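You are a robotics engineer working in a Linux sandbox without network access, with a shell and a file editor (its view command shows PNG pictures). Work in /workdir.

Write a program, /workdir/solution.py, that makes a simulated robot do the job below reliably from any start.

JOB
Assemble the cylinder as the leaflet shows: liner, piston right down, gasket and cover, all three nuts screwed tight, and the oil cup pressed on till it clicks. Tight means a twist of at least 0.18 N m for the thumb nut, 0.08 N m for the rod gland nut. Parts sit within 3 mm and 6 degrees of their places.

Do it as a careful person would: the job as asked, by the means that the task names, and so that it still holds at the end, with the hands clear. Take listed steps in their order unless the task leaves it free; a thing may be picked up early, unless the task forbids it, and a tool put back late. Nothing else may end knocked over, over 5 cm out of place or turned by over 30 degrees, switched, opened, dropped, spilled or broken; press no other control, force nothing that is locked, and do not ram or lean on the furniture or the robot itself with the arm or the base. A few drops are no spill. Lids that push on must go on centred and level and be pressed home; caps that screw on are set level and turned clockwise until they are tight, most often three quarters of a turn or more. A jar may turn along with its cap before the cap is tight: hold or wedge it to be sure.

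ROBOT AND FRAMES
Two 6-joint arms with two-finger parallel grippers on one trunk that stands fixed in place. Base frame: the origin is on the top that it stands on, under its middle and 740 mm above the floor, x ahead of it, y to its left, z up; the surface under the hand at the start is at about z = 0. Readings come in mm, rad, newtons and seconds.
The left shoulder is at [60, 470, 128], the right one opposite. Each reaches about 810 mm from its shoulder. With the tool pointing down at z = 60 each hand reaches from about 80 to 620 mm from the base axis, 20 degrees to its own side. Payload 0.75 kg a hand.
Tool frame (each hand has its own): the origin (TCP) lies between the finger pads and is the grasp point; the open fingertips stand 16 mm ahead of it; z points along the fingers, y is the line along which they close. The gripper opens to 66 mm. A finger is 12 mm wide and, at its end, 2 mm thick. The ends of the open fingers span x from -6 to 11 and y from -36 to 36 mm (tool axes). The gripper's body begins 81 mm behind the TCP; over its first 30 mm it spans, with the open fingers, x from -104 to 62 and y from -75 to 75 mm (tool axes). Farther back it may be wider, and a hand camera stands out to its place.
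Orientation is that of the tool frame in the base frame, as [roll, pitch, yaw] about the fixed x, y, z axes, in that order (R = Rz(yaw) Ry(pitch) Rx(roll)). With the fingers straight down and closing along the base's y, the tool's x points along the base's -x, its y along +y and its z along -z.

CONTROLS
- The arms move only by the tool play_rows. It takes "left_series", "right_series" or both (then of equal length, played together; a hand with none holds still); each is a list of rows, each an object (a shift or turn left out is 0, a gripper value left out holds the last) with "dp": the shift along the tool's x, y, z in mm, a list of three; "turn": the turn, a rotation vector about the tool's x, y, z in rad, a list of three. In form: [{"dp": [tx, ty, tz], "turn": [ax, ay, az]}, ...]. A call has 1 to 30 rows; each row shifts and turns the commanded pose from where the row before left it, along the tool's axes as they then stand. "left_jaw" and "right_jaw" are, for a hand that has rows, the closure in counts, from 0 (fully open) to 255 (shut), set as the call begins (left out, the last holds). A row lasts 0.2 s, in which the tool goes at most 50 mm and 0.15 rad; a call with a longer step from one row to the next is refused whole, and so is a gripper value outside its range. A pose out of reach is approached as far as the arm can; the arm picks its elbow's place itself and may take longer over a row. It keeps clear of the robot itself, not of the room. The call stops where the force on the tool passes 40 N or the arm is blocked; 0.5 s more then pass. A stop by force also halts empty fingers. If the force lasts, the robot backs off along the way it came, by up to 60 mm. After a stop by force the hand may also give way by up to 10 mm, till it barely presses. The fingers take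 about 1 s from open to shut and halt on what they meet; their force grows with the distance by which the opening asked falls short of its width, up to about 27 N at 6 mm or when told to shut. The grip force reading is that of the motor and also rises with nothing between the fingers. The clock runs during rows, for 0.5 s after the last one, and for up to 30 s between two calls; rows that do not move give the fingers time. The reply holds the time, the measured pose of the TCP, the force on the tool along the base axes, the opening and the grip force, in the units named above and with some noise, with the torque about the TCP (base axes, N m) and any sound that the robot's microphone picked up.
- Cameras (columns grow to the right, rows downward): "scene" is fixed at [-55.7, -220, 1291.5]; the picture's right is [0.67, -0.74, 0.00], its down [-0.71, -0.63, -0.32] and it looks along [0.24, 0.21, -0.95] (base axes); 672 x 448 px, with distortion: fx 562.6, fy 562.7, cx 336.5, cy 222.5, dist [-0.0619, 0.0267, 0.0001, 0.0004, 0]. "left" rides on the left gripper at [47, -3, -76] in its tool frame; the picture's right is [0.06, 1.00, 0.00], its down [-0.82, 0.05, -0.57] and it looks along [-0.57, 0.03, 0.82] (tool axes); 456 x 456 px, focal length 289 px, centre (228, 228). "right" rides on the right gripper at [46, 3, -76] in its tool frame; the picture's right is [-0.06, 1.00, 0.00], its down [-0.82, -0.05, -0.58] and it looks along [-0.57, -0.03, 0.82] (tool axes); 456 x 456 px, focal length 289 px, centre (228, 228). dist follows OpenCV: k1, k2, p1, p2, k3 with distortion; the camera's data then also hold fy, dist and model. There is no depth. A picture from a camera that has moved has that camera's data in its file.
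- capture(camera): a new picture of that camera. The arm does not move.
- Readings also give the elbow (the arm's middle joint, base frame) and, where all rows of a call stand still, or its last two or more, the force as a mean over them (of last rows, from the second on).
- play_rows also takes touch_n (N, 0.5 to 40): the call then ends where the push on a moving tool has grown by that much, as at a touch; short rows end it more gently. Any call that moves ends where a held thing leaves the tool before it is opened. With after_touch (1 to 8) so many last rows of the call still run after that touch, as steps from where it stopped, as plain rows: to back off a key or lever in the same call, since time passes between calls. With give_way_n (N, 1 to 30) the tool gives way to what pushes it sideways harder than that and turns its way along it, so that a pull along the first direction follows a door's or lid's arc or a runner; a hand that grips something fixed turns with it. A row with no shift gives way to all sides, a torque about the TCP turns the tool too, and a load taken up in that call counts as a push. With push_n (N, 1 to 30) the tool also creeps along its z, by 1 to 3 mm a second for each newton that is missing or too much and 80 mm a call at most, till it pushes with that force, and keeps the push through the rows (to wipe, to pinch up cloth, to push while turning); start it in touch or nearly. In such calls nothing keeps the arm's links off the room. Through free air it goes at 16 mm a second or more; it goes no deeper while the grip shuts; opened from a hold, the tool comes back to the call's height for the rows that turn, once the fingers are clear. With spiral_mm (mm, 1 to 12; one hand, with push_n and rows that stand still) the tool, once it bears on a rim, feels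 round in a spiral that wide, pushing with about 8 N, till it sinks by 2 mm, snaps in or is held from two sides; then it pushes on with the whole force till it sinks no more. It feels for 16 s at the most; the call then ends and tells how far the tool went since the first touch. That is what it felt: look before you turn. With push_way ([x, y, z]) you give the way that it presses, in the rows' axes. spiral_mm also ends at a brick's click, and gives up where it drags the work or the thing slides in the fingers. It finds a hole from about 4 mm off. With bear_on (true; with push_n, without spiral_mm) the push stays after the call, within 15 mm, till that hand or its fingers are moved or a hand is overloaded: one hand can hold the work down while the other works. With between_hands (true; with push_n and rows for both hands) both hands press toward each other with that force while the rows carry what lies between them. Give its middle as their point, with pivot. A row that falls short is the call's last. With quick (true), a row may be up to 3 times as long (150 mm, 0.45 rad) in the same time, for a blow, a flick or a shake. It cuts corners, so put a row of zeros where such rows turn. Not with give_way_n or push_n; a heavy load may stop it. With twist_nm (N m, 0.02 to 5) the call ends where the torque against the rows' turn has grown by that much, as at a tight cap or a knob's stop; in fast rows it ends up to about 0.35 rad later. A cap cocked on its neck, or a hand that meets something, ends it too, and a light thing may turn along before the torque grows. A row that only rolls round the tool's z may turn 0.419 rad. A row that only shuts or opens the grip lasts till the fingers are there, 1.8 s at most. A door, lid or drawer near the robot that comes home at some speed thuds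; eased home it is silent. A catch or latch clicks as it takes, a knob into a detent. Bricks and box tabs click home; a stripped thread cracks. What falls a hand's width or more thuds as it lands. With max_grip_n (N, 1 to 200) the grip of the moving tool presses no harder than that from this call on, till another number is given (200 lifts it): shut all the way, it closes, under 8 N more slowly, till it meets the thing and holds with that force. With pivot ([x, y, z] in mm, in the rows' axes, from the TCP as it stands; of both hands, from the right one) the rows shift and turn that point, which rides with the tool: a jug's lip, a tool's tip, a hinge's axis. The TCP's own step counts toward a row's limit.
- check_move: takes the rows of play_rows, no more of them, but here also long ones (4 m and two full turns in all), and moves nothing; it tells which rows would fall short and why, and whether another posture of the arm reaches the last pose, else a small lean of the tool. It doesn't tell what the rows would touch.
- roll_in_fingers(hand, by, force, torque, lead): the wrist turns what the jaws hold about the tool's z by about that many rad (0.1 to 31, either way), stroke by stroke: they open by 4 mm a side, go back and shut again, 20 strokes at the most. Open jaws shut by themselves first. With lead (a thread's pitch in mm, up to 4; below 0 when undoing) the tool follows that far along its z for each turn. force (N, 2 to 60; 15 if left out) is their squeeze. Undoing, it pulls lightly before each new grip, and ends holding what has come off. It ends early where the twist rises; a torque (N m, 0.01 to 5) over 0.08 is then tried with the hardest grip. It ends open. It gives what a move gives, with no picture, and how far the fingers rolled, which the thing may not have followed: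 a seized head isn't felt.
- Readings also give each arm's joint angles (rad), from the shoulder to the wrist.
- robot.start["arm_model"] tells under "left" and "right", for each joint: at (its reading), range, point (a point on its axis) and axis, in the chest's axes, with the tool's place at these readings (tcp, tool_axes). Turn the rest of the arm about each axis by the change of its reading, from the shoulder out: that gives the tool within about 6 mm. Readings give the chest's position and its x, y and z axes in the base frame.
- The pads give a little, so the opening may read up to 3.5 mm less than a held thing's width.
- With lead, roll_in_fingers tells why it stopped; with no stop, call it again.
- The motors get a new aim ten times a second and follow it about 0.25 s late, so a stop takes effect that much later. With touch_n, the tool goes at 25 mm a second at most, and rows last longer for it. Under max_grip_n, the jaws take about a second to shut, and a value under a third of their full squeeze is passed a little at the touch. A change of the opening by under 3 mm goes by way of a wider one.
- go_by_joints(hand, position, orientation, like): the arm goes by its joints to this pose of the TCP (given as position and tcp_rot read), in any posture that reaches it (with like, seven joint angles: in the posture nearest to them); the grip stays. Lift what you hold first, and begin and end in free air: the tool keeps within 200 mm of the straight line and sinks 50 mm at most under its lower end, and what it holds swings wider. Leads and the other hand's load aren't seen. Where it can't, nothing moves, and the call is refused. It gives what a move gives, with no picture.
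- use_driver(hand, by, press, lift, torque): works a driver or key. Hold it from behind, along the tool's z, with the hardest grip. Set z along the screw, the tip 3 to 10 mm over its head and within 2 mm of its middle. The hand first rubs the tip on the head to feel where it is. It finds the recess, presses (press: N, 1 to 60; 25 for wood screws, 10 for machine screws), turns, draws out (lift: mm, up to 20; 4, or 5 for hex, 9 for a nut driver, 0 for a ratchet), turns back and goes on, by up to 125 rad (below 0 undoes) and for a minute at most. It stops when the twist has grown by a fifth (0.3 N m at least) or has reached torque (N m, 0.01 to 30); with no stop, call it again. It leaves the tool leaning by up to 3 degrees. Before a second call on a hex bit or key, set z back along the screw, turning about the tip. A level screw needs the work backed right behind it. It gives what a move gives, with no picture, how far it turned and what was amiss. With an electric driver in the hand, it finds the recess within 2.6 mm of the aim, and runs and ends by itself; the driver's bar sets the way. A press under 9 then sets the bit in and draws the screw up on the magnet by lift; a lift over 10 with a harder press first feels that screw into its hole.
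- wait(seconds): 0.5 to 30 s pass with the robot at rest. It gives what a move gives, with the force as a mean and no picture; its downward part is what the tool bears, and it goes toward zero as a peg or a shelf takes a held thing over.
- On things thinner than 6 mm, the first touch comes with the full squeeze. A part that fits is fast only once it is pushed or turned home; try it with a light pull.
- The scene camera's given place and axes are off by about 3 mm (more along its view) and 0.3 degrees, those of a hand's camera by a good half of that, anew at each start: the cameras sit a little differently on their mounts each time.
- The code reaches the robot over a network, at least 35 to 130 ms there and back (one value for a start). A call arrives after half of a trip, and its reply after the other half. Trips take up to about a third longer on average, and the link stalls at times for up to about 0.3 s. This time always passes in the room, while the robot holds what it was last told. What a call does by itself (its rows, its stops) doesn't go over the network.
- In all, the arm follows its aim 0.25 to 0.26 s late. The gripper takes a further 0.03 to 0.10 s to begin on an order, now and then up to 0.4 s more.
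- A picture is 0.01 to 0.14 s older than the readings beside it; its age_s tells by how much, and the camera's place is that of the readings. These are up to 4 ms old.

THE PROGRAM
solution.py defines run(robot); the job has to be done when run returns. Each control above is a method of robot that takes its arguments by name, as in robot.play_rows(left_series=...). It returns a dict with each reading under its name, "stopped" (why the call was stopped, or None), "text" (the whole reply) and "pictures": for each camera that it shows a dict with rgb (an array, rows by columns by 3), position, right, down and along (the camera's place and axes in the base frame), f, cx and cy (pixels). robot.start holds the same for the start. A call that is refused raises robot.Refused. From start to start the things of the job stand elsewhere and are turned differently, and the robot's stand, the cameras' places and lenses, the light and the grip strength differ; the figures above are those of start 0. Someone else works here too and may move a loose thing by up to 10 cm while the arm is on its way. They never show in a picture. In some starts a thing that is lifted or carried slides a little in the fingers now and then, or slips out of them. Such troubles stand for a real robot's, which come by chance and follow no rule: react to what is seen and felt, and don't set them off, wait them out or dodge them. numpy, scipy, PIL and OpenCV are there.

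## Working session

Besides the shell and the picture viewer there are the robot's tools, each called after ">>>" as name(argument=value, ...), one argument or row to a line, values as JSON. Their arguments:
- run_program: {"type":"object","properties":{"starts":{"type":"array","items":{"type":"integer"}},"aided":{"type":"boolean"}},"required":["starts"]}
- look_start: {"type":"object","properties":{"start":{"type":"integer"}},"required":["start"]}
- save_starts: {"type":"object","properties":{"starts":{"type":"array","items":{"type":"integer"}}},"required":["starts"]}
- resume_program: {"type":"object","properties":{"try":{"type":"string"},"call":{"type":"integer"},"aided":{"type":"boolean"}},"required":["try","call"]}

Start 0 reads:
time: 0.0
left_position: [311.7, 165.1, 234.3]
left_tcp_rot: [3.129, -0.01, 3.138]
left_force: [-0.7, 0.0, -1.8]
left_moment: [0.03, 0.01, -0.02]
left_finger_gap: 66.1
left_gripper_force: 0.1
left_joint angles: [0.881, 0.134, 0.0, 1.381, 0.002, 1.642, 0.876]
left_elbow: [121.8, 394.3, 417.3]
right_position: [331.4, -119.7, 233.9]
right_tcp_rot: [-3.129, -0.009, -3.136]
right_force: [-0.9, 0.1, 0.8]
right_moment: [-0.05, 0.02, 0.02]
right_finger_gap: 66.0
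right_gripper_force: 0.1
right_joint angles: [0.911, 0.312, 0.0, 1.131, 0.0, 1.714, 0.906]
right_elbow: [152.7, -352.3, 397.3]
chest position: [-0.1, -0.2, 128.1]
chest axes: [[1.0, 0.0004, 0.0], [-0.0004, 1.0, 0.0], [0.0, 0.0, 1.0]]
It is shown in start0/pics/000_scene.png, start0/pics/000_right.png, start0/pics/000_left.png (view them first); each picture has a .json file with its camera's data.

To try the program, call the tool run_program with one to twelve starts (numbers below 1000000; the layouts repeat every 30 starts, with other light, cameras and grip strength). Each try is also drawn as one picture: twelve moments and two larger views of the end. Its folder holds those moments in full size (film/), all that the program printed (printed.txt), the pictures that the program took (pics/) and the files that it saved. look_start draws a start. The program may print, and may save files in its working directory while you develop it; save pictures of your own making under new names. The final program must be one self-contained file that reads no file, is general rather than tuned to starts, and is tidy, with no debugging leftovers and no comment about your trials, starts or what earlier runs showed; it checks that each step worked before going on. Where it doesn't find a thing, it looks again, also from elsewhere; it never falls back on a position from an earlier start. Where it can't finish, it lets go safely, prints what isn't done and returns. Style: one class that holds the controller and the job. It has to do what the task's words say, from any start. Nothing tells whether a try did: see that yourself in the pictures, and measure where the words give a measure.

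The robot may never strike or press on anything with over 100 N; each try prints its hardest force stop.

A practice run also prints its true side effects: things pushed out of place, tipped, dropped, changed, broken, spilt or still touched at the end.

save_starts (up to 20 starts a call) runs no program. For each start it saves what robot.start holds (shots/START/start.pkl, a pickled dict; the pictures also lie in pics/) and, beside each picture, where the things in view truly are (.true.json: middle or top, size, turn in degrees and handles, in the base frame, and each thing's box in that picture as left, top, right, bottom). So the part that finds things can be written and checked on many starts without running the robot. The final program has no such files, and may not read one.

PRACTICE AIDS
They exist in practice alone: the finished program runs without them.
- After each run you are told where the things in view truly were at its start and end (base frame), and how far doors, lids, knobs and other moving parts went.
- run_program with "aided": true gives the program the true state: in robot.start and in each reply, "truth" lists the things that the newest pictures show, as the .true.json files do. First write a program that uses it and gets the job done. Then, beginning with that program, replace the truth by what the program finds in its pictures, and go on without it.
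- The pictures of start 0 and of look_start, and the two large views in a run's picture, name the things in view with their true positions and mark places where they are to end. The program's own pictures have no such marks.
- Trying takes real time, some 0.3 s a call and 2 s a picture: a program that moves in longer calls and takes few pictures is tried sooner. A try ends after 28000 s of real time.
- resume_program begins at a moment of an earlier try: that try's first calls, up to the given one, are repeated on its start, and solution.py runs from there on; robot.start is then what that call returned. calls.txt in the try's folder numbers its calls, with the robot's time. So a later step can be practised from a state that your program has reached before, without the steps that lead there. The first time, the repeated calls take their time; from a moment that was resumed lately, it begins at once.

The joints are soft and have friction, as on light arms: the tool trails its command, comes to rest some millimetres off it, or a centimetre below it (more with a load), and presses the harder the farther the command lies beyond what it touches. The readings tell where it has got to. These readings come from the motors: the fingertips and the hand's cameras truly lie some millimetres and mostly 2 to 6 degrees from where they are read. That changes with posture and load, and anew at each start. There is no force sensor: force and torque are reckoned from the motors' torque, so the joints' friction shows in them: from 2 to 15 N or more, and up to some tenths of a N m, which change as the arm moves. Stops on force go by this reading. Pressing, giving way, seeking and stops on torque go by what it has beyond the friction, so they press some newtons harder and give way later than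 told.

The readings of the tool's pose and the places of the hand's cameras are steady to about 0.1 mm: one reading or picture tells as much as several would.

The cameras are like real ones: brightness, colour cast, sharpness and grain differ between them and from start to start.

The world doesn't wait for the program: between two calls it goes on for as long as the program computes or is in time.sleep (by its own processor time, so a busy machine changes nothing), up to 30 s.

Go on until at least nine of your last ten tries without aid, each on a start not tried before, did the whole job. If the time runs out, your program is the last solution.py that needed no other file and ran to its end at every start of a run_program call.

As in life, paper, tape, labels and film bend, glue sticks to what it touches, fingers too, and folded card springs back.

```bash
cd /workdir && ls -laR . | head -50 && cat start0/pics/*.json; nproc; free -g; python3 -c "import sys, numpy, scipy, cv2, PIL; print(sys.version, numpy.__version__, scipy.__version__, cv2.__version__, PIL.__version__)"; pip list 2>/dev/null
```

```text
.:
total 16
drwxr-xr-x  4 agent agent 4096 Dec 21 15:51 .
drwxr-xr-x 22 root  root  4096 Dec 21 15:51 ..
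drwxr-xr-x  2 agent agent 4096 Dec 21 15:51 pics
drwxr-xr-x  3 agent agent 4096 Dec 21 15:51 start0

./pics:
total 8
drwxr-xr-x 2 agent agent 4096 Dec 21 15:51 .
drwxr-xr-x 4 agent agent 4096 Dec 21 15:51 ..

./start0:
total 12
drwxr-xr-x 3 agent agent 4096 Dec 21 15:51 .
drwxr-xr-x 4 agent agent 4096 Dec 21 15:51 ..
drwxr-xr-x 2 agent agent 4096 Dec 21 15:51 pics

./start0/pics:
total 944
drwxr-xr-x 2 agent agent   4096 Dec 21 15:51 .
drwxr-xr-x 3 agent agent   4096 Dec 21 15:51 ..
-rw-r--r-- 1 agent agent    194 Jan  1  1970 000_left.json
-rw-r--r-- 1 agent agent 277432 Jan  1  1970 000_left.png
-rw-r--r-- 1 agent agent    197 Jan  1  1970 000_right.json
-rw-r--r-- 1 agent agent 273399 Jan  1  1970 000_right.png
-rw-r--r-- 1 agent agent    273 Jan  1  1970 000_scene.json
-rw-r--r-- 1 agent agent 390476 Jan  1  1970 000_scene.png
{"position": [265.4, 162.2, 310.8], "right": [-0.0553, 0.9983, 0.0134], "down": [0.8234, 0.038, 0.5661], "along": [0.5647, 0.0423, -0.8242], "f": 288.9, "cx": 228.0, "cy": 228.0, "age_s": 0.128}{"position": [285.3, -116.6, 310.3], "right": [0.0543, 0.9985, -0.0118], "down": [0.8223, -0.038, 0.5678], "along": [0.5665, -0.0406, -0.8231], "f": 288.9, "cx": 228.0, "cy": 228.0, "age_s": 0.126}{"position": [-55.7, -220.0, 1291.5], "right": [0.668, -0.7442, 0.0], "down": [-0.7055, -0.6332, -0.3182], "along": [0.2368, 0.2126, -0.948], "f": 562.6, "cx": 336.5, "cy": 222.5, "fy": 562.7, "dist": [-0.0619, 0.0267, 0.0001, 0.0004, 0], "model": "radial", "age_s": 0.105}2
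               total        used        free      shared  buff/cache   available
Mem:               3           0           3           0           0           3
Swap:              0           0           0
3.13.15 (main, Aug  5 2026, 12:25:43) [GCC 15.3.0] 2.3.5 1.16.1 4.12.0 12.3.0
```

View /workdir/start0/pics/000_scene.png

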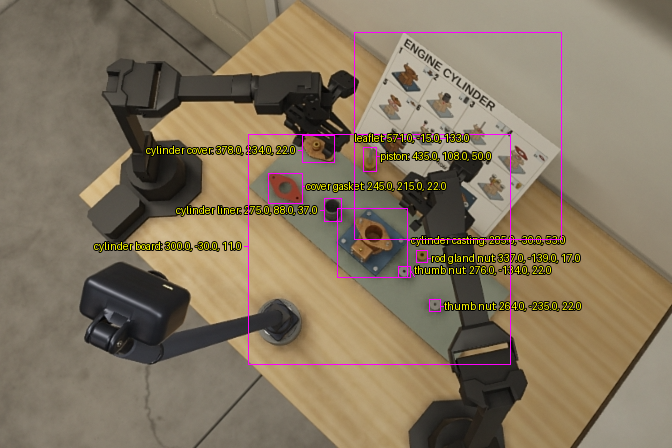

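View /workdir/start0/pics/000_right.png

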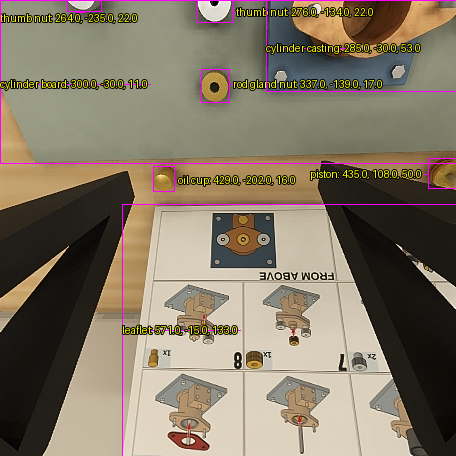

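View /workdir/start0/pics/000_left.png

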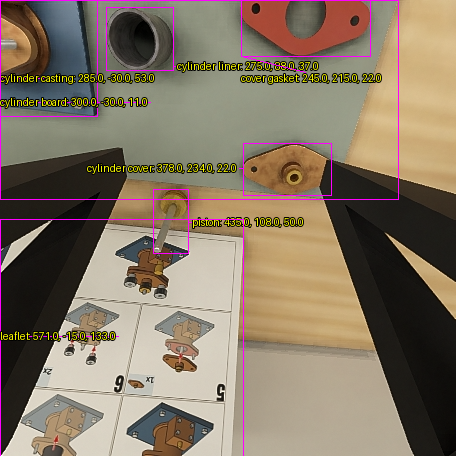

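>>> save_starts(
  starts=[0,1,2,3,4,5,6,7,8,9,10,11,12,13,14,15,16,17,18,19],
)

```text
shots/0: start.pkl, pics/000_scene.true.json, pics/000_right.true.json, pics/000_left.true.json
shots/1: start.pkl, pics/000_scene.true.json, pics/000_right.true.json, pics/000_left.true.json
shots/2: start.pkl, pics/000_scene.true.json, pics/000_right.true.json, pics/000_left.true.json
shots/3: start.pkl, pics/000_scene.true.json, pics/000_right.true.json, pics/000_left.true.json
shots/4: start.pkl, pics/000_scene.true.json, pics/000_right.true.json, pics/000_left.true.json
shots/5: start.pkl, pics/000_scene.true.json, pics/000_right.true.json, pics/000_left.true.json
shots/6: start.pkl, pics/000_scene.true.json, pics/000_right.true.json, pics/000_left.true.json
shots/7: start.pkl, pics/000_scene.true.json, pics/000_right.true.json, pics/000_left.true.json
shots/8: start.pkl, pics/000_scene.true.json, pics/000_right.true.json, pics/000_left.true.json
shots/9: start.pkl, pics/000_scene.true.json, pics/000_right.true.json, pics/000_left.true.json
shots/10: start.pkl, pics/000_scene.true.json, pics/000_right.true.json, pics/000_left.true.json
shots/11: start.pkl, pics/000_scene.true.json, pics/000_right.true.json, pics/000_left.true.json
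shots/12: start.pkl, pics/000_scene.true.json, pics/000_right.true.json, pics/000_left.true.json
shots/13: start.pkl, pics/000_scene.true.json, pics/000_right.true.json, pics/000_left.true.json
shots/14: start.pkl, pics/000_scene.true.json, pics/000_right.true.json, pics/000_left.true.json
shots/15: start.pkl, pics/000_scene.true.json, pics/000_right.true.json, pics/000_left.true.json
shots/16: start.pkl, pics/000_scene.true.json, pics/000_right.true.json, pics/000_left.true.json
shots/17: start.pkl, pics/000_scene.true.json, pics/000_right.true.json, pics/000_left.true.json
shots/18: start.pkl, pics/000_scene.true.json, pics/000_right.true.json, pics/000_left.true.json
shots/19: start.pkl, pics/000_scene.true.json, pics/000_right.true.json, pics/000_left.true.json
```

>>> look_start(
  start=1,
)

```text
time: 0.0
left_position: [344.3, 76.0, 257.5]
left_tcp_rot: [3.128, -0.009, 3.138]
left_force: [-0.3, 1.5, -1.3]
left_moment: [-0.05, 0.0, -0.01]
left_finger_gap: 66.0
left_gripper_force: 0.0
left_joint angles: [0.946, 0.555, 0.0, 0.656, 0.0, 1.946, 0.941]
left_elbow: [179.3, 301.1, 354.8]
right_position: [277.5, -219.8, 318.5]
right_tcp_rot: [-3.131, -0.007, -3.138]
right_force: [-0.5, -0.9, 0.2]
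right_moment: [0.05, -0.02, 0.02]
right_finger_gap: 66.2
right_gripper_force: 0.0
right_joint angles: [0.855, -0.04, 0.0, 1.312, 0.0, 1.881, 0.852]
right_elbow: [89.8, -433.5, 429.8]
chest position: [0.1, 0.0, 128.0]
chest axes: [[1.0, 0.0004, 0.0], [-0.0004, 1.0, 0.0], [0.0, 0.0, 1.0]]
pictures: runs/002_start1/pics/000_scene.png, runs/002_start1/pics/000_right.png, runs/002_start1/pics/000_left.png
```

>>> save_starts(
  starts=[20,21,22,23,24,25,26,27,28,29],
)

```text
shots/20: start.pkl, pics/000_scene.true.json, pics/000_right.true.json, pics/000_left.true.json
shots/21: start.pkl, pics/000_scene.true.json, pics/000_right.true.json, pics/000_left.true.json
shots/22: start.pkl, pics/000_scene.true.json, pics/000_right.true.json, pics/000_left.true.json
shots/23: start.pkl, pics/000_scene.true.json, pics/000_right.true.json, pics/000_left.true.json
shots/24: start.pkl, pics/000_scene.true.json, pics/000_right.true.json, pics/000_left.true.json
shots/25: start.pkl, pics/000_scene.true.json, pics/000_right.true.json, pics/000_left.true.json
shots/26: start.pkl, pics/000_scene.true.json, pics/000_right.true.json, pics/000_left.true.json
shots/27: start.pkl, pics/000_scene.true.json, pics/000_right.true.json, pics/000_left.true.json
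shots/28: start.pkl, pics/000_scene.true.json, pics/000_right.true.json, pics/000_left.true.json
shots/29: start.pkl, pics/000_scene.true.json, pics/000_right.true.json, pics/000_left.true.json
```

```bash
cd /workdir && ls shots/0 shots/0/pics runs runs/*; cat shots/0/pics/000_scene.true.json; echo; cat shots/0/pics/000_right.true.json; echo; python3 -c "
import pickle
d=pickle.load(open('shots/0/start.pkl','rb'))
for k,v in d.items():
    if k=='pictures':
        for c,p in v.items(): print(c,{a:(b if a!='rgb' else b.shape) for a,b in p.items()})
    else: print(k,repr(v))
"
```

```text
runs:
002_start1

runs/002_start1:
pics

shots/0:
pics
start.pkl

shots/0/pics:
000_left.json
000_left.png
000_left.true.json
000_right.json
000_right.png
000_right.true.json
000_scene.json
000_scene.png
000_scene.true.json
{"time_s": 0.0, "things": [{"name": "cylinder liner", "centre": [275.0, 88.0, 37.0], "size": [38.0, 38.0, 56.0], "yaw": -18.0, "tilt": 0, "foot_top_z": [9.0, 65.0], "box": [324, 198, 341, 221]}, {"name": "piston", "centre": [435.0, 108.0, 50.0], "size": [30.0, 30.0, 100.0], "yaw": 26.0, "tilt": 0, "foot_top_z": [0.0, 100.0], "box": [363, 147, 376, 171]}, {"name": "cover gasket", "centre": [245.0, 215.0, 22.0], "size": [104.0, 56.0, 2.0], "yaw": -90.0, "tilt": 0, "foot_top_z": [21.0, 23.0], "box": [268, 173, 302, 203]}, {"name": "cylinder cover", "centre": [378.0, 234.0, 22.0], "size": [104.0, 56.0, 25.0], "yaw": 94.0, "tilt": 0, "foot_top_z": [9.0, 34.0], "box": [302, 135, 334, 162]}, {"name": "thumb nut", "centre": [276.0, -134.0, 22.0], "size": [26.0, 26.0, 25.0], "yaw": 110.0, "tilt": 0, "foot_top_z": [9.0, 34.0], "box": [398, 266, 410, 277]}, {"name": "thumb nut", "centre": [264.0, -235.0, 22.0], "size": [26.0, 26.0, 25.0], "yaw": 104.0, "tilt": 0, "foot_top_z":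 [9.0, 34.0], "box": [429, 299, 440, 311]}, {"name": "rod gland nut", "centre": [337.0, -139.0, 17.0], "size": [25.0, 25.0, 15.0], "yaw": 152.0, "tilt": 0, "foot_top_z": [9.0, 24.0], "box": [416, 250, 427, 262]}, {"name": "oil cup", "centre": [429.0, -202.0, 16.0], "size": [20.0, 20.0, 31.0], "yaw": -124.0, "tilt": 0, "foot_top_z": [0.0, 31.0]}, {"name": "cylinder casting", "centre": [285.0, -30.0, 53.0], "size": [124.0, 116.0, 87.0], "yaw": -90.0, "tilt": 0, "foot_top_z": [9.0, 96.0], "box": [337, 208, 407, 277]}, {"name": "cylinder board", "centre": [300.0, -30.0, 11.0], "size": [640.0, 220.0, 21.0], "yaw": -90.0, "tilt": 0, "foot_top_z": [0.0, 21.0], "box": [248, 134, 510, 364]}, {"name": "leaflet", "centre": [571.0, -15.0, 133.0], "size": [420.0, 193.0, 265.0], "yaw": -90.0, "tilt": 0, "foot_top_z": [0.0, 265.0], "box": [354, 32, 561, 239]}]}
{"time_s": 0.0, "things": [{"name": "cylinder liner", "centre": [275.0, 88.0, 37.0], "size": [38.0, 38.0, 56.0], "yaw": -18.0, "tilt": 0, "foot_top_z": [9.0, 65.0]}, {"name": "piston", "centre": [435.0, 108.0, 50.0], "size": [30.0, 30.0, 100.0], "yaw": 26.0, "tilt": 0, "foot_top_z": [0.0, 100.0], "box": [428, 158, 456, 188]}, {"name": "cover gasket", "centre": [245.0, 215.0, 22.0], "size": [104.0, 56.0, 2.0], "yaw": -90.0, "tilt": 0, "foot_top_z": [21.0, 23.0]}, {"name": "cylinder cover", "centre": [378.0, 234.0, 22.0], "size": [104.0, 56.0, 25.0], "yaw": 94.0, "tilt": 0, "foot_top_z": [9.0, 34.0]}, {"name": "thumb nut", "centre": [276.0, -134.0, 22.0], "size": [26.0, 26.0, 25.0], "yaw": 110.0, "tilt": 0, "foot_top_z": [9.0, 34.0], "box": [197, 0, 232, 22]}, {"name": "thumb nut", "centre": [264.0, -235.0, 22.0], "size": [26.0, 26.0, 25.0], "yaw": 104.0, "tilt": 0, "foot_top_z": [9.0, 34.0], "box": [67, 0, 101, 11]}, {"name": "rod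 gland nut", "centre": [337.0, -139.0, 17.0], "size": [25.0, 25.0, 15.0], "yaw": 152.0, "tilt": 0, "foot_top_z": [9.0, 24.0], "box": [201, 69, 229, 102]}, {"name": "oil cup", "centre": [429.0, -202.0, 16.0], "size": [20.0, 20.0, 31.0], "yaw": -124.0, "tilt": 0, "foot_top_z": [0.0, 31.0], "box": [153, 166, 174, 191]}, {"name": "cylinder casting", "centre": [285.0, -30.0, 53.0], "size": [124.0, 116.0, 87.0], "yaw": -90.0, "tilt": 0, "foot_top_z": [9.0, 96.0], "box": [266, 0, 456, 91]}, {"name": "cylinder board", "centre": [300.0, -30.0, 11.0], "size": [640.0, 220.0, 21.0], "yaw": -90.0, "tilt": 0, "foot_top_z": [0.0, 21.0], "box": [0, 0, 456, 163]}, {"name": "leaflet", "centre": [571.0, -15.0, 133.0], "size": [420.0, 193.0, 265.0], "yaw": -90.0, "tilt": 0, "foot_top_z": [0.0, 265.0], "box": [122, 204, 456, 456]}]}
stopped None
text 'time: 0.0\nleft_position: [311.7, 165.1, 234.3]\nleft_tcp_rot: [3.129, -0.01, 3.138]\nleft_force: [-0.7, 0.0, -1.8]\nleft_moment: [0.03, 0.01, -0.02]\nleft_finger_gap: 66.1\nleft_gripper_force: 0.1\nleft_joint angles: [0.881, 0.134, 0.0, 1.381, 0.002, 1.642, 0.876]\nleft_elbow: [121.8, 394.3, 417.3]\nright_position: [331.4, -119.7, 233.9]\nright_tcp_rot: [-3.129, -0.009, -3.136]\nright_force: [-0.9, 0.1, 0.8]\nright_moment: [-0.05, 0.02, 0.02]\nright_finger_gap: 66.0\nright_gripper_force: 0.1\nright_joint angles: [0.911, 0.312, 0.0, 1.131, 0.0, 1.714, 0.906]\nright_elbow: [152.7, -352.3, 397.3]\nchest position: [-0.1, -0.2, 128.1]\nchest axes: [[1.0, 0.0004, 0.0], [-0.0004, 1.0, 0.0], [0.0, 0.0, 1.0]]'
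time 0.0
left_position [311.7, 165.1, 234.3]
left_tcp_rot [3.129, -0.01, 3.138]
left_force [-0.7, 0.0, -1.8]
left_moment [0.03, 0.01, -0.02]
left_finger_gap 66.1
left_gripper_force 0.1
left_joint angles [0.881, 0.134, 0.0, 1.381, 0.002, 1.642, 0.876]
left_elbow [121.8, 394.3, 417.3]
right_position [331.4, -119.7, 233.9]
right_tcp_rot [-3.129, -0.009, -3.136]
right_force [-0.9, 0.1, 0.8]
right_moment [-0.05, 0.02, 0.02]
right_finger_gap 66.0
right_gripper_force 0.1
right_joint angles [0.911, 0.312, 0.0, 1.131, 0.0, 1.714, 0.906]
right_elbow [152.7, -352.3, 397.3]
chest position [-0.1, -0.2, 128.1]
chest axes [[1.0, 0.0004, 0.0], [-0.0004, 1.0, 0.0], [0.0, 0.0, 1.0]]
scene {'position': array([ -55.7, -220. , 1291.5]), 'right': array([ 0.668 , -0.7442,  0.    ]), 'down': array([-0.7055, -0.6332, -0.3182]), 'along': array([ 0.2368,  0.2126, -0.948 ]), 'f': 562.6, 'cx': 336.5, 'cy': 222.5, 'fy': 562.7, 'dist': array([-0.0619,  0.0267,  0.0001,  0.0004,  0.    ]), 'model': 'radial', 'age_s': 0.105, 'rgb': (448, 672, 3)}
right {'position': array([ 285.3, -116.6,  310.3]), 'right': array([ 0.0543,  0.9985, -0.0118]), 'down': array([ 0.8223, -0.038 ,  0.5678]), 'along': array([ 0.5665, -0.0406, -0.8231]), 'f': 288.9, 'cx': 228.0, 'cy': 228.0, 'age_s': 0.126, 'rgb': (456, 456, 3)}
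left {'position': array([265.4, 162.2, 310.8]), 'right': array([-0.0553,  0.9983,  0.0134]), 'down': array([0.8234, 0.038 , 0.5661]), 'along': array([ 0.5647,  0.0423, -0.8242]), 'f': 288.9, 'cx': 228.0, 'cy': 228.0, 'age_s': 0.128, 'rgb': (456, 456, 3)}
arm_model {'left': {'at': [0.88087, 0.13474, 0.0, 1.38038, 0.00122, 1.64305, 0.87616], 'range': [[-3.05433, 3.05433], [-1.81514, 1.22173], [0.0, 0.0], [0.03491, 3.10669], [-3.05433, 3.05433], [-1.8326, 2.19911], [-3.05433, 3.05433]], 'point': [[60.0, 470.0, -48.0], [60.0, 470.0, 0.0], [60.0, 470.0, 0.0], [123.2, 393.4, 289.3], [250.3, 239.4, 300.5], [313.9, 162.4, 306.0], [312.7, 163.7, 201.3]], 'axis': [[0.0, 0.0, -1.0], [0.7712, 0.6365, 0.0], [0.0, 0.0, 0.0], [0.7712, 0.6365, 0.0], [-0.6356, 0.77, -0.0557], [0.7713, 0.6365, -0.0013], [0.0115, -0.012, 0.9999]], 'slides': [False, False, False, False, False, False, False], 'tcp': [311.6, 164.8, 106.3], 'tool_axes': [[-0.9999, 0.0038, 0.0108], [0.004, 0.9999, 0.012], [-0.0107, 0.012, -0.9999]]}, 'right': {'at': [0.91176, 0.31189, 0.0, 1.13028, -0.00017, 1.71461, 0.9053], 'range': [[-3.05433, 3.05433], [-1.81514, 1.22173], [0.0, 0.0], [0.03491, 3.10669], [-3.05433, 3.05433], [-1.8326, 2.19911], [-3.05433, 3.05433]], 'point': [[60.0, -470.0, -48.0], [60.0, -470.0, 0.0], [60.0, -470.0, 0.0], [151.1, -352.4, 267.3], [272.5, -195.6, 292.9], [333.3, -117.2, 305.8], [332.3, -118.5, 201.0]], 'axis': [[0.0, 0.0, 1.0], [-0.7906, 0.6123, 0.0], [0.0, 0.0, 0.0], [-0.7906, 0.6123, 0.0], [0.6073, 0.7841, 0.1282], [-0.7906, 0.6123, -0.0002], [-0.0092, -0.0122, -0.9999]], 'slides': [False, False, False, False, False, False, False], 'tcp': [331.5, -119.6, 106.0], 'tool_axes': [[-0.9999, -0.0057, 0.0085], [-0.0058, 0.9999, -0.0122], [-0.0084, -0.0122, -0.9999]]}}
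```

View /workdir/runs/002_start1/pics/000_scene.png

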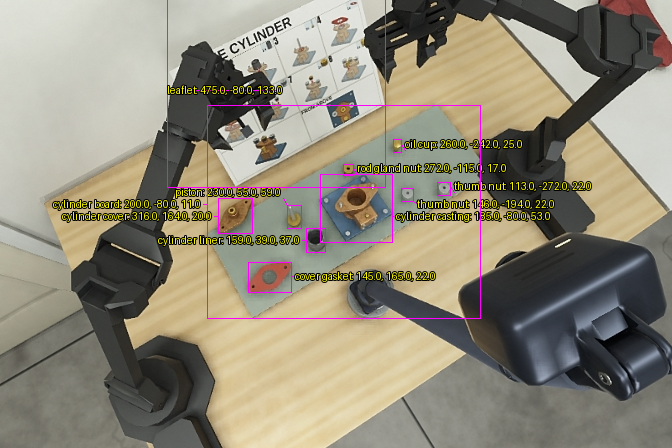

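```bash
cd /workdir && cat > lay.py <<'E'
import json,pickle,numpy as np
for s in range(30):
    t=json.load(open(f'shots/{s}/pics/000_scene.true.json'))['things']
    d=pickle.load(open(f'shots/{s}/start.pkl','rb'))
    print('---',s,'L',d['left_position'],'R',d['right_position'],'cam',d['scene']['position'] if 'scene' in d else d['pictures']['scene']['position'], 'sh',d['arm_model']['left']['point'][1],d['arm_model']['right']['point'][1], d['chest position'])
    print('  '+' | '.join(f"{x['name'].replace('cylinder ','')} {x['centre'][0]:.0f},{x['centre'][1]:.0f},{x['foot_top_z'][0]:.0f}-{x['foot_top_z'][1]:.0f} y{x['yaw']:.0f}{' T%s'%x['tilt'] if x['tilt'] else ''}{'' if 'box' in x else ' HID'}" for x in t))
E
python3 lay.py
python3 -c "
import json
S={}
for s in range(30):
    for x in json.load(open(f'/workdir/shots/{s}/pics/000_scene.true.json'))['things']:
        S.setdefault(x['name'],set()).add(tuple(x['size']))
        for k in x: S.setdefault('keys',set()).add(k)
print(S)"
```

```text
--- 0 L [311.7, 165.1, 234.3] R [331.4, -119.7, 233.9] cam [ -55.7 -220.  1291.5] sh [60.0, 470.0, 0.0] [60.0, -470.0, 0.0] [-0.1, -0.2, 128.1]
  liner 275,88,9-65 y-18 | piston 435,108,0-100 y26 | cover gasket 245,215,21-23 y-90 | cover 378,234,9-34 y94 | thumb nut 276,-134,9-34 y110 | thumb nut 264,-235,9-34 y104 | rod gland nut 337,-139,9-24 y152 | oil cup 429,-202,0-31 y-124 HID | casting 285,-30,9-96 y-90 | board 300,-30,0-21 y-90 | leaflet 571,-15,0-265 y-90
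--- 1 L [344.3, 76.0, 257.5] R [277.5, -219.8, 318.5] cam [-80.3 129.  948.4] sh [60.0, 470.0, 0.0] [60.0, -470.0, 0.0] [0.1, 0.0, 128.0]
  liner 159,39,9-65 y102 | piston 230,55,9-109 y-87 | cover gasket 145,165,21-23 y-90 | cover 316,164,-5-46 y112 T17 | thumb nut 146,-194,9-34 y-109 | thumb nut 113,-272,9-34 y111 | rod gland nut 272,-115,9-24 y85 | oil cup 260,-242,9-40 y158 | leaflet 475,-80,0-265 y-90 | casting 185,-80,9-96 y-90 | board 200,-80,0-21 y-90
--- 2 L [308.0, 172.6, 266.8] R [339.3, -97.3, 233.3] cam [ 86.  -83.5 950.6] sh [60.0, 470.0, 0.0] [60.0, -470.0, 0.0] [0.1, 0.0, 128.0]
  liner 290,155,9-65 y-88 | piston 393,154,9-109 y49 | cover gasket 295,265,21-23 y-90 | cover 445,242,9-34 y-14 | thumb nut 319,-124,9-34 y131 | thumb nut 295,-243,9-34 y165 | rod gland nut 492,-108,0-15 y-105 HID | oil cup 346,-227,9-40 y57 | casting 335,20,9-96 y-90 | board 350,20,0-21 y-90 | leaflet 625,20,0-265 y-90
--- 3 L [332.9, 115.5, 234.2] R [334.0, -112.6, 233.4] cam [-307.4 -509.9  586.4] sh [60.0, 470.0, 0.0] [60.0, -470.0, 0.0] [-0.1, -0.0, 128.0]
  liner 250,122,9-65 y109 | piston 388,4,0-100 y151 | cover gasket 195,215,21-23 y-90 | cover 349,215,9-34 y-72 | thumb nut 207,-129,9-34 y17 | thumb nut 194,-241,9-34 y165 | rod gland nut 386,-198,0-15 y-134 | oil cup 355,-254,9-40 y125 | casting 235,-30,9-96 y-90 | leaflet 525,-30,0-265 y-90 | board 250,-30,0-21 y-90
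--- 4 L [321.8, 144.2, 281.9] R [269.3, -102.7, 285.5] cam [  42.3 -190.9  962.2] sh [60.0, 470.0, 0.0] [60.0, -470.0, 0.0] [0.0, -0.2, 128.1]
  liner 240,105,9-65 y-88 | piston 427,105,0-100 y-20 | cover gasket 245,215,21-23 y-90 | cover 345,215,9-34 y-92 | thumb nut 295,-170,9-34 y-56 | thumb nut 256,-274,9-34 y-110 | rod gland nut 435,-216,0-15 y2 | oil cup 333,-323,9-40 y86 | casting 285,-30,9-96 y-90 | board 300,-30,0-21 y-90 | leaflet 565,0,0-265 y-90
--- 5 L [324.9, 399.8, 343.8] R [395.7, -470.7, 203.5] cam [-104.9  -63.7 1115.8] sh [60.0, 470.0, 0.0] [60.0, -470.0, 0.0] [0.1, -0.1, 127.9]
  liner 206,183,9-65 y31 | piston 327,176,0-100 y175 | cover gasket 145,315,21-23 y-90 | cover 286,309,9-34 y141 | thumb nut 154,-78,9-34 y-95 | thumb nut 201,-186,9-34 y117 | rod gland nut 247,-33,9-24 y144 | oil cup 268,-94,9-40 y146 | leaflet 464,90,0-265 y-88
--- 6 L [343.3, 79.4, 233.4] R [332.3, -253.3, 256.2] cam [  70.7 -129.8  999.5] sh [60.0, 470.0, 0.0] [60.0, -470.0, 0.0] [0.1, -0.0, 128.0]
  liner 279,70,9-65 y-52 | piston 424,53,9-109 y-128 | cover gasket 295,165,21-23 y-90 | cover 417,216,9-34 y176 | thumb nut 282,-225,9-34 y-48 | thumb nut 315,-329,9-34 y-140 | rod gland nut 433,-205,9-24 y-155 | oil cup 435,-332,9-40 y-50 | casting 335,-80,9-96 y-90 | board 350,-80,0-21 y-90 | leaflet 598,-64,0-265 y-96
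--- 7 L [339.2, 409.1, 302.8] R [395.6, -469.5, 203.3] cam [ -92.5  122.  1111.2] sh [60.0, 470.0, 0.0] [60.0, -470.0, 0.0] [0.1, -0.1, 127.9]
  liner 158,222,9-65 y137 | piston 288,162,9-109 y38 | cover gasket 145,315,21-23 y-90 | cover 272,335,9-34 y63 | thumb nut 191,-77,9-34 y-115 | thumb nut 210,-206,9-34 y157 | rod gland nut 318,-44,-2-28 y153 T31 | oil cup 255,-161,9-40 y6 | leaflet 458,94,0-265 y-89
--- 8 L [273.3, 92.5, 286.7] R [322.9, -142.8, 234.7] cam [-130.4  281.9 1272.8] sh [60.0, 470.0, 0.0] [60.0, -470.0, 0.0] [-0.0, 0.0, 128.0]
  liner 232,72,9-65 y22 | piston 395,104,9-109 y-33 HID | cover gasket 245,215,21-23 y-90 | cover 364,232,9-34 y-92 | thumb nut 301,-172,9-34 y97 | thumb nut 258,-315,9-34 y-2 | rod gland nut 375,-173,9-24 y93 | oil cup 386,-238,9-40 y-84 | casting 285,-30,9-96 y-90 | board 300,-30,0-21 y-90 | leaflet 544,48,0-265 y-89
--- 9 L [322.0, 142.9, 234.0] R [329.8, -124.7, 234.2] cam [ -13. -103.  984.] sh [60.0, 470.0, 0.0] [60.0, -470.0, 0.0] [-0.0, -0.0, 128.2]
  liner 190,105,9-65 y-88 | piston 392,84,0-100 y-125 | cover gasket 195,215,21-23 y-90 | cover 344,295,-2-44 y57 T11 | thumb nut 190,-165,9-34 y-90 | thumb nut 225,-227,9-34 y152 | rod gland nut 394,-17,0-15 y-143 | oil cup 317,-256,9-40 y101 | casting 235,-30,9-96 y-90 | board 250,-30,0-21 y-90 | leaflet 525,-15,0-265 y-90
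--- 10 L [297.5, 191.4, 278.2] R [287.6, -20.9, 233.2] cam [-89.   -5.3 983. ] sh [60.0, 470.0, 0.0] [60.0, -470.0, 0.0] [-0.0, -0.2, 128.2]
  liner 140,155,9-65 y-88 | piston 255,159,9-109 y41 | cover gasket 145,265,21-23 y-90 | cover 327,312,-1-39 y11 T8 | thumb nut 171,-98,9-34 y-108 | thumb nut 151,-212,9-34 y76 | rod gland nut 321,-105,-2-26 y-38 T25 | oil cup 344,-168,-4-37 y143 T149 | leaflet 460,-58,0-265 y-93 | casting 185,20,9-96 y-90 | board 200,20,0-21 y-90
--- 11 L [339.3, 95.1, 233.7] R [318.2, -152.6, 234.3] cam [-285.9 -699.9 1490.4] sh [60.0, 470.0, 0.0] [60.0, -470.0, 0.0] [0.1, -0.0, 127.8]
  liner 338,82,9-65 y35 | piston 411,108,9-109 y-110 | cover gasket 295,215,21-23 y-90 | cover 454,279,9-34 y7 | thumb nut 270,-156,9-34 y83 | thumb nut 310,-265,9-34 y0 HID | rod gland nut 361,-185,9-24 y41 HID | oil cup 377,-272,9-40 y-42 | casting 335,-30,9-96 y-90 | board 350,-30,0-21 y-90 | leaflet 620,-86,0-265 y-92
--- 12 L [279.9, 215.6, 324.6] R [350.1, -45.6, 233.3] cam [-117.1  -19.3  930.9] sh [60.0, 470.0, 0.0] [60.0, -470.0, 0.0] [-0.1, 0.1, 127.9]
  liner 216,113,9-65 y-89 | piston 336,90,9-109 y21 | cover gasket 195,265,21-23 y-90 | cover 290,306,9-34 y-105 | thumb nut 190,-115,9-34 y-90 | thumb nut 216,-164,9-34 y158 | rod gland nut 296,-81,9-24 y-105 | oil cup 312,-159,9-40 y-52 | casting 235,20,9-96 y-90 | board 250,20,0-21 y-90 | leaflet 491,121,0-265 y-86
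--- 13 L [329.0, 127.3, 233.8] R [326.0, -133.4, 260.7] cam [-80.5 -92.9 957.9] sh [60.0, 470.0, 0.0] [60.0, -470.0, 0.0] [-0.0, -0.1, 128.0]
  liner 229,72,9-65 y3 | piston 334,73,9-109 y-138 | cover gasket 245,215,21-23 y-90 | cover 372,240,9-34 y-133 | thumb nut 242,-184,9-34 y136 | thumb nut 252,-323,9-34 y-115 | rod gland nut 366,-187,9-24 y25 | oil cup 297,-265,9-40 y149 | casting 285,-30,9-96 y-90 | board 300,-30,0-21 y-90 | leaflet 563,-30,0-265 y-91
--- 14 L [327.2, 316.4, 311.3] R [395.5, -469.7, 203.7] cam [-176.6  183.6 1095.9] sh [60.0, 470.0, 0.0] [60.0, -470.0, 0.0] [-0.1, 0.1, 128.1]
  liner 149,165,9-65 y177 | piston 267,207,9-109 y-144 | cover gasket 145,315,21-23 y-90 | cover 248,383,9-34 y-42 | thumb nut 130,-51,9-34 y31 | thumb nut 168,-112,9-34 y-70 | rod gland nut 297,-80,9-24 y79 | oil cup 200,-157,9-40 y169 | leaflet 455,115,0-265 y-96 | casting 185,70,9-96 y-90 | board 200,70,0-21 y-90
--- 15 L [326.1, 133.4, 234.2] R [336.6, -107.0, 233.5] cam [ -43.7 -157.6  944.5] sh [60.0, 470.0, 0.0] [60.0, -470.0, 0.0] [0.1, 0.2, 128.0]
  liner 190,105,9-65 y-88 | piston 387,188,0-100 y88 | cover gasket 195,215,21-23 y-90 | cover 287,183,9-34 y84 | thumb nut 206,-134,9-34 y13 | thumb nut 191,-292,9-34 y-50 | rod gland nut 256,-152,9-24 y-70 | oil cup 265,-203,9-40 y83 | casting 235,-30,9-96 y-90 | leaflet 521,-25,0-265 y-91 | board 250,-30,0-21 y-90
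--- 16 L [309.4, 170.0, 265.2] R [348.8, -51.7, 233.0] cam [-133.1 -350.4  828.5] sh [60.0, 470.0, 0.0] [60.0, -470.0, 0.0] [-0.3, -0.1, 127.9]
  liner 213,121,9-65 y47 | piston 312,128,9-109 y74 | cover gasket 195,265,21-23 y-90 | cover 287,326,9-34 y-82 | thumb nut 212,-86,9-34 y-76 | thumb nut 231,-158,9-34 y49 | rod gland nut 325,-115,9-24 y130 | oil cup 381,-155,-5-24 y-95 T88 HID | leaflet 505,32,0-265 y-93 | casting 235,20,9-96 y-90 | board 250,20,0-21 y-90
--- 17 L [328.6, 128.1, 234.4] R [336.0, -107.0, 234.1] cam [-106.4  -75.2  975.4] sh [60.0, 470.0, 0.0] [60.0, -470.0, 0.0] [0.2, -0.2, 128.0]
  liner 151,97,9-65 y-71 | piston 336,70,0-100 y-9 | cover gasket 145,215,21-23 y-90 | cover 265,288,9-34 y-113 | thumb nut 187,-164,9-34 y28 | thumb nut 165,-276,9-34 y-21 | rod gland nut 289,-113,9-24 y90 | oil cup 287,-249,9-40 y-46 | leaflet 471,49,0-265 y-88 | casting 185,-30,9-96 y-90 | board 200,-30,0-21 y-90
--- 18 L [311.0, 167.0, 234.4] R [333.5, -113.3, 234.0] cam [-10.2 -33.2 990.3] sh [60.0, 470.0, 0.0] [60.0, -470.0, 0.0] [-0.1, -0.1, 127.8]
  liner 225,93,9-65 y22 | piston 330,76,9-109 y-143 | cover gasket 195,215,21-23 y-90 | cover 346,275,9-34 y-170 | thumb nut 190,-165,9-34 y-90 | thumb nut 200,-273,9-34 y69 | rod gland nut 326,-121,9-24 y-14 | oil cup 243,-230,9-40 y-113 | leaflet 489,-51,0-265 y-94 | casting 235,-30,9-96 y-90 | board 250,-30,0-21 y-90
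--- 19 L [300.1, 291.8, 294.0] R [395.8, -470.3, 203.4] cam [-411.  -699.8 1128.2] sh [60.0, 470.0, 0.0] [60.0, -470.0, 0.0] [0.3, 0.1, 128.1]
  liner 243,184,9-65 y47 | piston 320,195,9-109 y153 | cover gasket 195,315,21-23 y-90 | cover 284,339,9-34 y-102 | thumb nut 190,-65,9-34 y-90 | thumb nut 234,-92,9-34 y162 | rod gland nut 334,-9,9-24 y171 | oil cup 305,-132,9-40 y146 | leaflet 501,150,0-265 y-94 | casting 235,70,9-96 y-90 | board 250,70,0-21 y-90
--- 20 L [332.1, 118.8, 268.4] R [308.0, -172.1, 233.9] cam [-175.5 -603.   612. ] sh [60.0, 470.0, 0.0] [60.0, -470.0, 0.0] [-0.1, -0.1, 127.9]
  liner 172,109,9-65 y-28 | piston 290,67,9-109 y82 | cover gasket 145,215,21-23 y-90 | cover 306,198,9-34 y-50 | thumb nut 132,-202,9-34 y-75 | thumb nut 201,-240,9-34 y13 | rod gland nut 335,-148,0-15 y121 | oil cup 281,-246,9-40 y-114 | leaflet 475,-30,0-265 y-90 | casting 185,-30,9-96 y-90 | board 200,-30,0-21 y-90
--- 21 L [308.6, 172.3, 277.3] R [284.2, -49.4, 258.3] cam [-266.1 -562.7  312.8] sh [60.0, 470.0, 0.0] [60.0, -470.0, 0.0] [0.1, -0.2, 128.1]
  liner 225,148,9-65 y-121 | piston 416,91,-6-81 y-109 T59 | cover gasket 195,265,21-23 y-90 | cover 382,302,-2-39 y40 T8 | thumb nut 237,-115,9-34 y38 | thumb nut 263,-200,9-34 y36 | rod gland nut 330,-97,9-24 y51 | oil cup 388,-46,0-31 y-3 | casting 235,20,9-96 y-90 | board 250,20,0-21 y-90 | leaflet 525,20,0-265 y-90
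--- 22 L [325.4, 136.6, 234.4] R [329.0, -128.6, 233.9] cam [-329.1 -561.3  348.3] sh [60.0, 470.0, 0.0] [60.0, -470.0, 0.0] [-0.1, -0.0, 127.9]
  liner 190,105,9-65 y-88 | piston 410,114,-5-86 y141 T54 | cover gasket 195,215,21-23 y-90 | cover 295,215,9-34 y-92 | thumb nut 206,-168,9-34 y-63 | thumb nut 241,-243,9-34 y-152 | rod gland nut 356,-136,9-24 y44 | oil cup 300,-233,9-40 y44 | casting 235,-30,9-96 y-90 | board 250,-30,0-21 y-90 | leaflet 511,-2,0-265 y-91
--- 23 L [287.7, 15.7, 232.8] R [362.7, -267.5, 264.0] cam [ -28.9  -73.8 1005.6] sh [60.0, 470.0, 0.0] [60.0, -470.0, 0.0] [0.1, -0.0, 127.9]
  liner 204,56,9-65 y179 | piston 341,48,0-100 y6 | cover gasket 145,165,21-23 y-90 | cover 322,184,-2-40 y-79 T14 | thumb nut 202,-193,9-34 y39 | thumb nut 200,-365,9-34 y-102 | rod gland nut 269,-242,9-24 y148 | oil cup 334,-286,-3-22 y83 T88 | casting 185,-80,9-96 y-90 | leaflet 475,-80,0-265 y-90 | board 200,-80,0-21 y-90
--- 24 L [303.0, 288.7, 330.7] R [288.7, -15.1, 233.2] cam [-312.  -425.7  677.1] sh [60.0, 470.0, 0.0] [60.0, -470.0, 0.0] [0.1, -0.0, 128.0]
  liner 138,174,9-65 y-109 | piston 303,209,9-109 y-112 | cover gasket 145,315,21-23 y-90 | cover 245,370,9-34 y168 | thumb nut 179,-74,9-34 y47 | thumb nut 203,-150,9-34 y-58 | rod gland nut 323,-61,-1-24 y172 T23 | oil cup 344,-146,-3-36 y-15 T149 | leaflet 457,58,0-265 y-91 | casting 185,70,9-96 y-90 | board 200,70,0-21 y-90
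--- 25 L [361.3, 393.9, 235.4] R [350.4, -43.7, 232.7] cam [-31.1 154.4 966.2] sh [60.0, 470.0, 0.0] [60.0, -470.0, 0.0] [-0.1, 0.2, 128.0]
  liner 240,205,9-65 y-88 | piston 364,193,9-109 y-42 | cover gasket 245,315,21-23 y-90 | cover 402,335,9-34 y-155 | thumb nut 224,-89,9-34 y-142 | thumb nut 280,-206,9-34 y-49 | rod gland nut 407,-29,9-24 y154 | oil cup 302,-126,9-40 y-180 | casting 285,70,9-96 y-90 | board 300,70,0-21 y-90 | leaflet 566,61,0-265 y-90
--- 26 L [319.8, 149.2, 234.6] R [311.9, -165.3, 261.6] cam [-18.4  54.8 991.6] sh [60.0, 470.0, 0.0] [60.0, -470.0, 0.0] [0.1, 0.1, 128.0]
  liner 140,105,9-65 y-88 | piston 286,49,9-109 y-173 | cover gasket 145,215,21-23 y-90 | cover 281,221,9-34 y1 | thumb nut 117,-129,9-34 y-176 | thumb nut 153,-206,9-34 y-167 | rod gland nut 183,-153,9-24 y33 | oil cup 193,-200,9-40 y-172 | leaflet 457,-62,0-265 y-95 | casting 185,-30,9-96 y-90 | board 200,-30,0-21 y-90
--- 27 L [349.4, 298.6, 271.0] R [395.4, -470.2, 203.4] cam [-223.5 -651.2  772.6] sh [60.0, 470.0, 0.0] [60.0, -470.0, 0.0] [0.1, -0.1, 128.0]
  liner 213,184,9-65 y-9 | piston 334,200,9-109 y121 | cover gasket 195,315,21-23 y-90 | cover 333,293,9-34 y-124 | thumb nut 235,-26,9-34 y169 | thumb nut 201,-169,9-34 y-78 | rod gland nut 328,-93,9-24 y179 | oil cup 295,-221,9-40 y-131 | leaflet 505,119,0-265 y-92 | casting 235,70,9-96 y-90 | board 250,70,0-21 y-90
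--- 28 L [278.0, 218.7, 327.5] R [289.0, -12.5, 232.9] cam [-19.5 -15.2 967.1] sh [60.0, 470.0, 0.0] [60.0, -470.0, 0.0] [-0.0, -0.1, 128.1]
  liner 205,205,9-65 y152 | piston 413,152,-6-78 y-107 T62 | cover gasket 195,315,21-23 y-90 | cover 378,296,-1-37 y82 T12 | thumb nut 220,-41,9-34 y-178 | thumb nut 180,-179,9-34 y-19 | rod gland nut 359,-106,9-24 y-30 | oil cup 241,-199,9-40 y95 | casting 235,70,9-96 y-90 | board 250,70,0-21 y-90 | leaflet 525,70,0-265 y-90
--- 29 L [336.7, 103.6, 233.7] R [331.3, -121.1, 234.1] cam [-114.3   98.4  956.9] sh [60.0, 470.0, 0.0] [60.0, -470.0, 0.0] [0.1, 0.1, 128.0]
  liner 189,116,9-65 y-122 | piston 299,122,9-109 y-81 | cover gasket 145,215,21-23 y-90 | cover 306,224,9-34 y9 | thumb nut 164,-170,9-34 y169 | thumb nut 193,-324,9-34 y32 | rod gland nut 275,-134,9-24 y115 | oil cup 280,-196,9-40 y-24 | leaflet 475,-30,0-265 y-90 | casting 185,-30,9-96 y-90 | board 200,-30,0-21 y-90
{'cylinder liner': {(38.0, 38.0, 56.0)}, 'keys': {'tilt', 'yaw', 'centre', 'foot_top_z', 'size', 'name', 'box'}, 'piston': {(30.0, 30.0, 100.0)}, 'cover gasket': {(104.0, 56.0, 2.0)}, 'cylinder cover': {(104.0, 56.0, 25.0)}, 'thumb nut': {(26.0, 26.0, 25.0)}, 'rod gland nut': {(25.0, 25.0, 15.0)}, 'oil cup': {(20.0, 20.0, 31.0)}, 'cylinder casting': {(124.0, 116.0, 87.0)}, 'cylinder board': {(640.0, 220.0, 21.0)}, 'leaflet': {(420.0, 193.0, 265.0)}}
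```

```bash
cd /workdir && mkdir -p v && python3 -c "
import cv2,numpy as np
for k in range(3):
    ims=[cv2.imread(f'shots/{s}/pics/000_scene.png') for s in range(k*9,k*9+9)]
    print([i.shape for i in ims])
    ims=[cv2.resize(i,(672,448)) for i in ims]
    cv2.imwrite(f'v/sc{k}.png',np.vstack([np.hstack(ims[i*3:i*3+3]) for i in range(3)]))
"
```

```text
[(448, 672, 3), (448, 672, 3), (448, 672, 3), (448, 672, 3), (448, 672, 3), (448, 672, 3), (448, 672, 3), (448, 672, 3), (448, 672, 3)]
[(448, 672, 3), (448, 672, 3), (448, 672, 3), (448, 672, 3), (448, 672, 3), (448, 672, 3), (448, 672, 3), (448, 672, 3), (448, 672, 3)]
[(448, 672, 3), (448, 672, 3), (448, 672, 3), (448, 672, 3), (448, 672, 3), (448, 672, 3), (448, 672, 3), (448, 672, 3), (448, 672, 3)]
```

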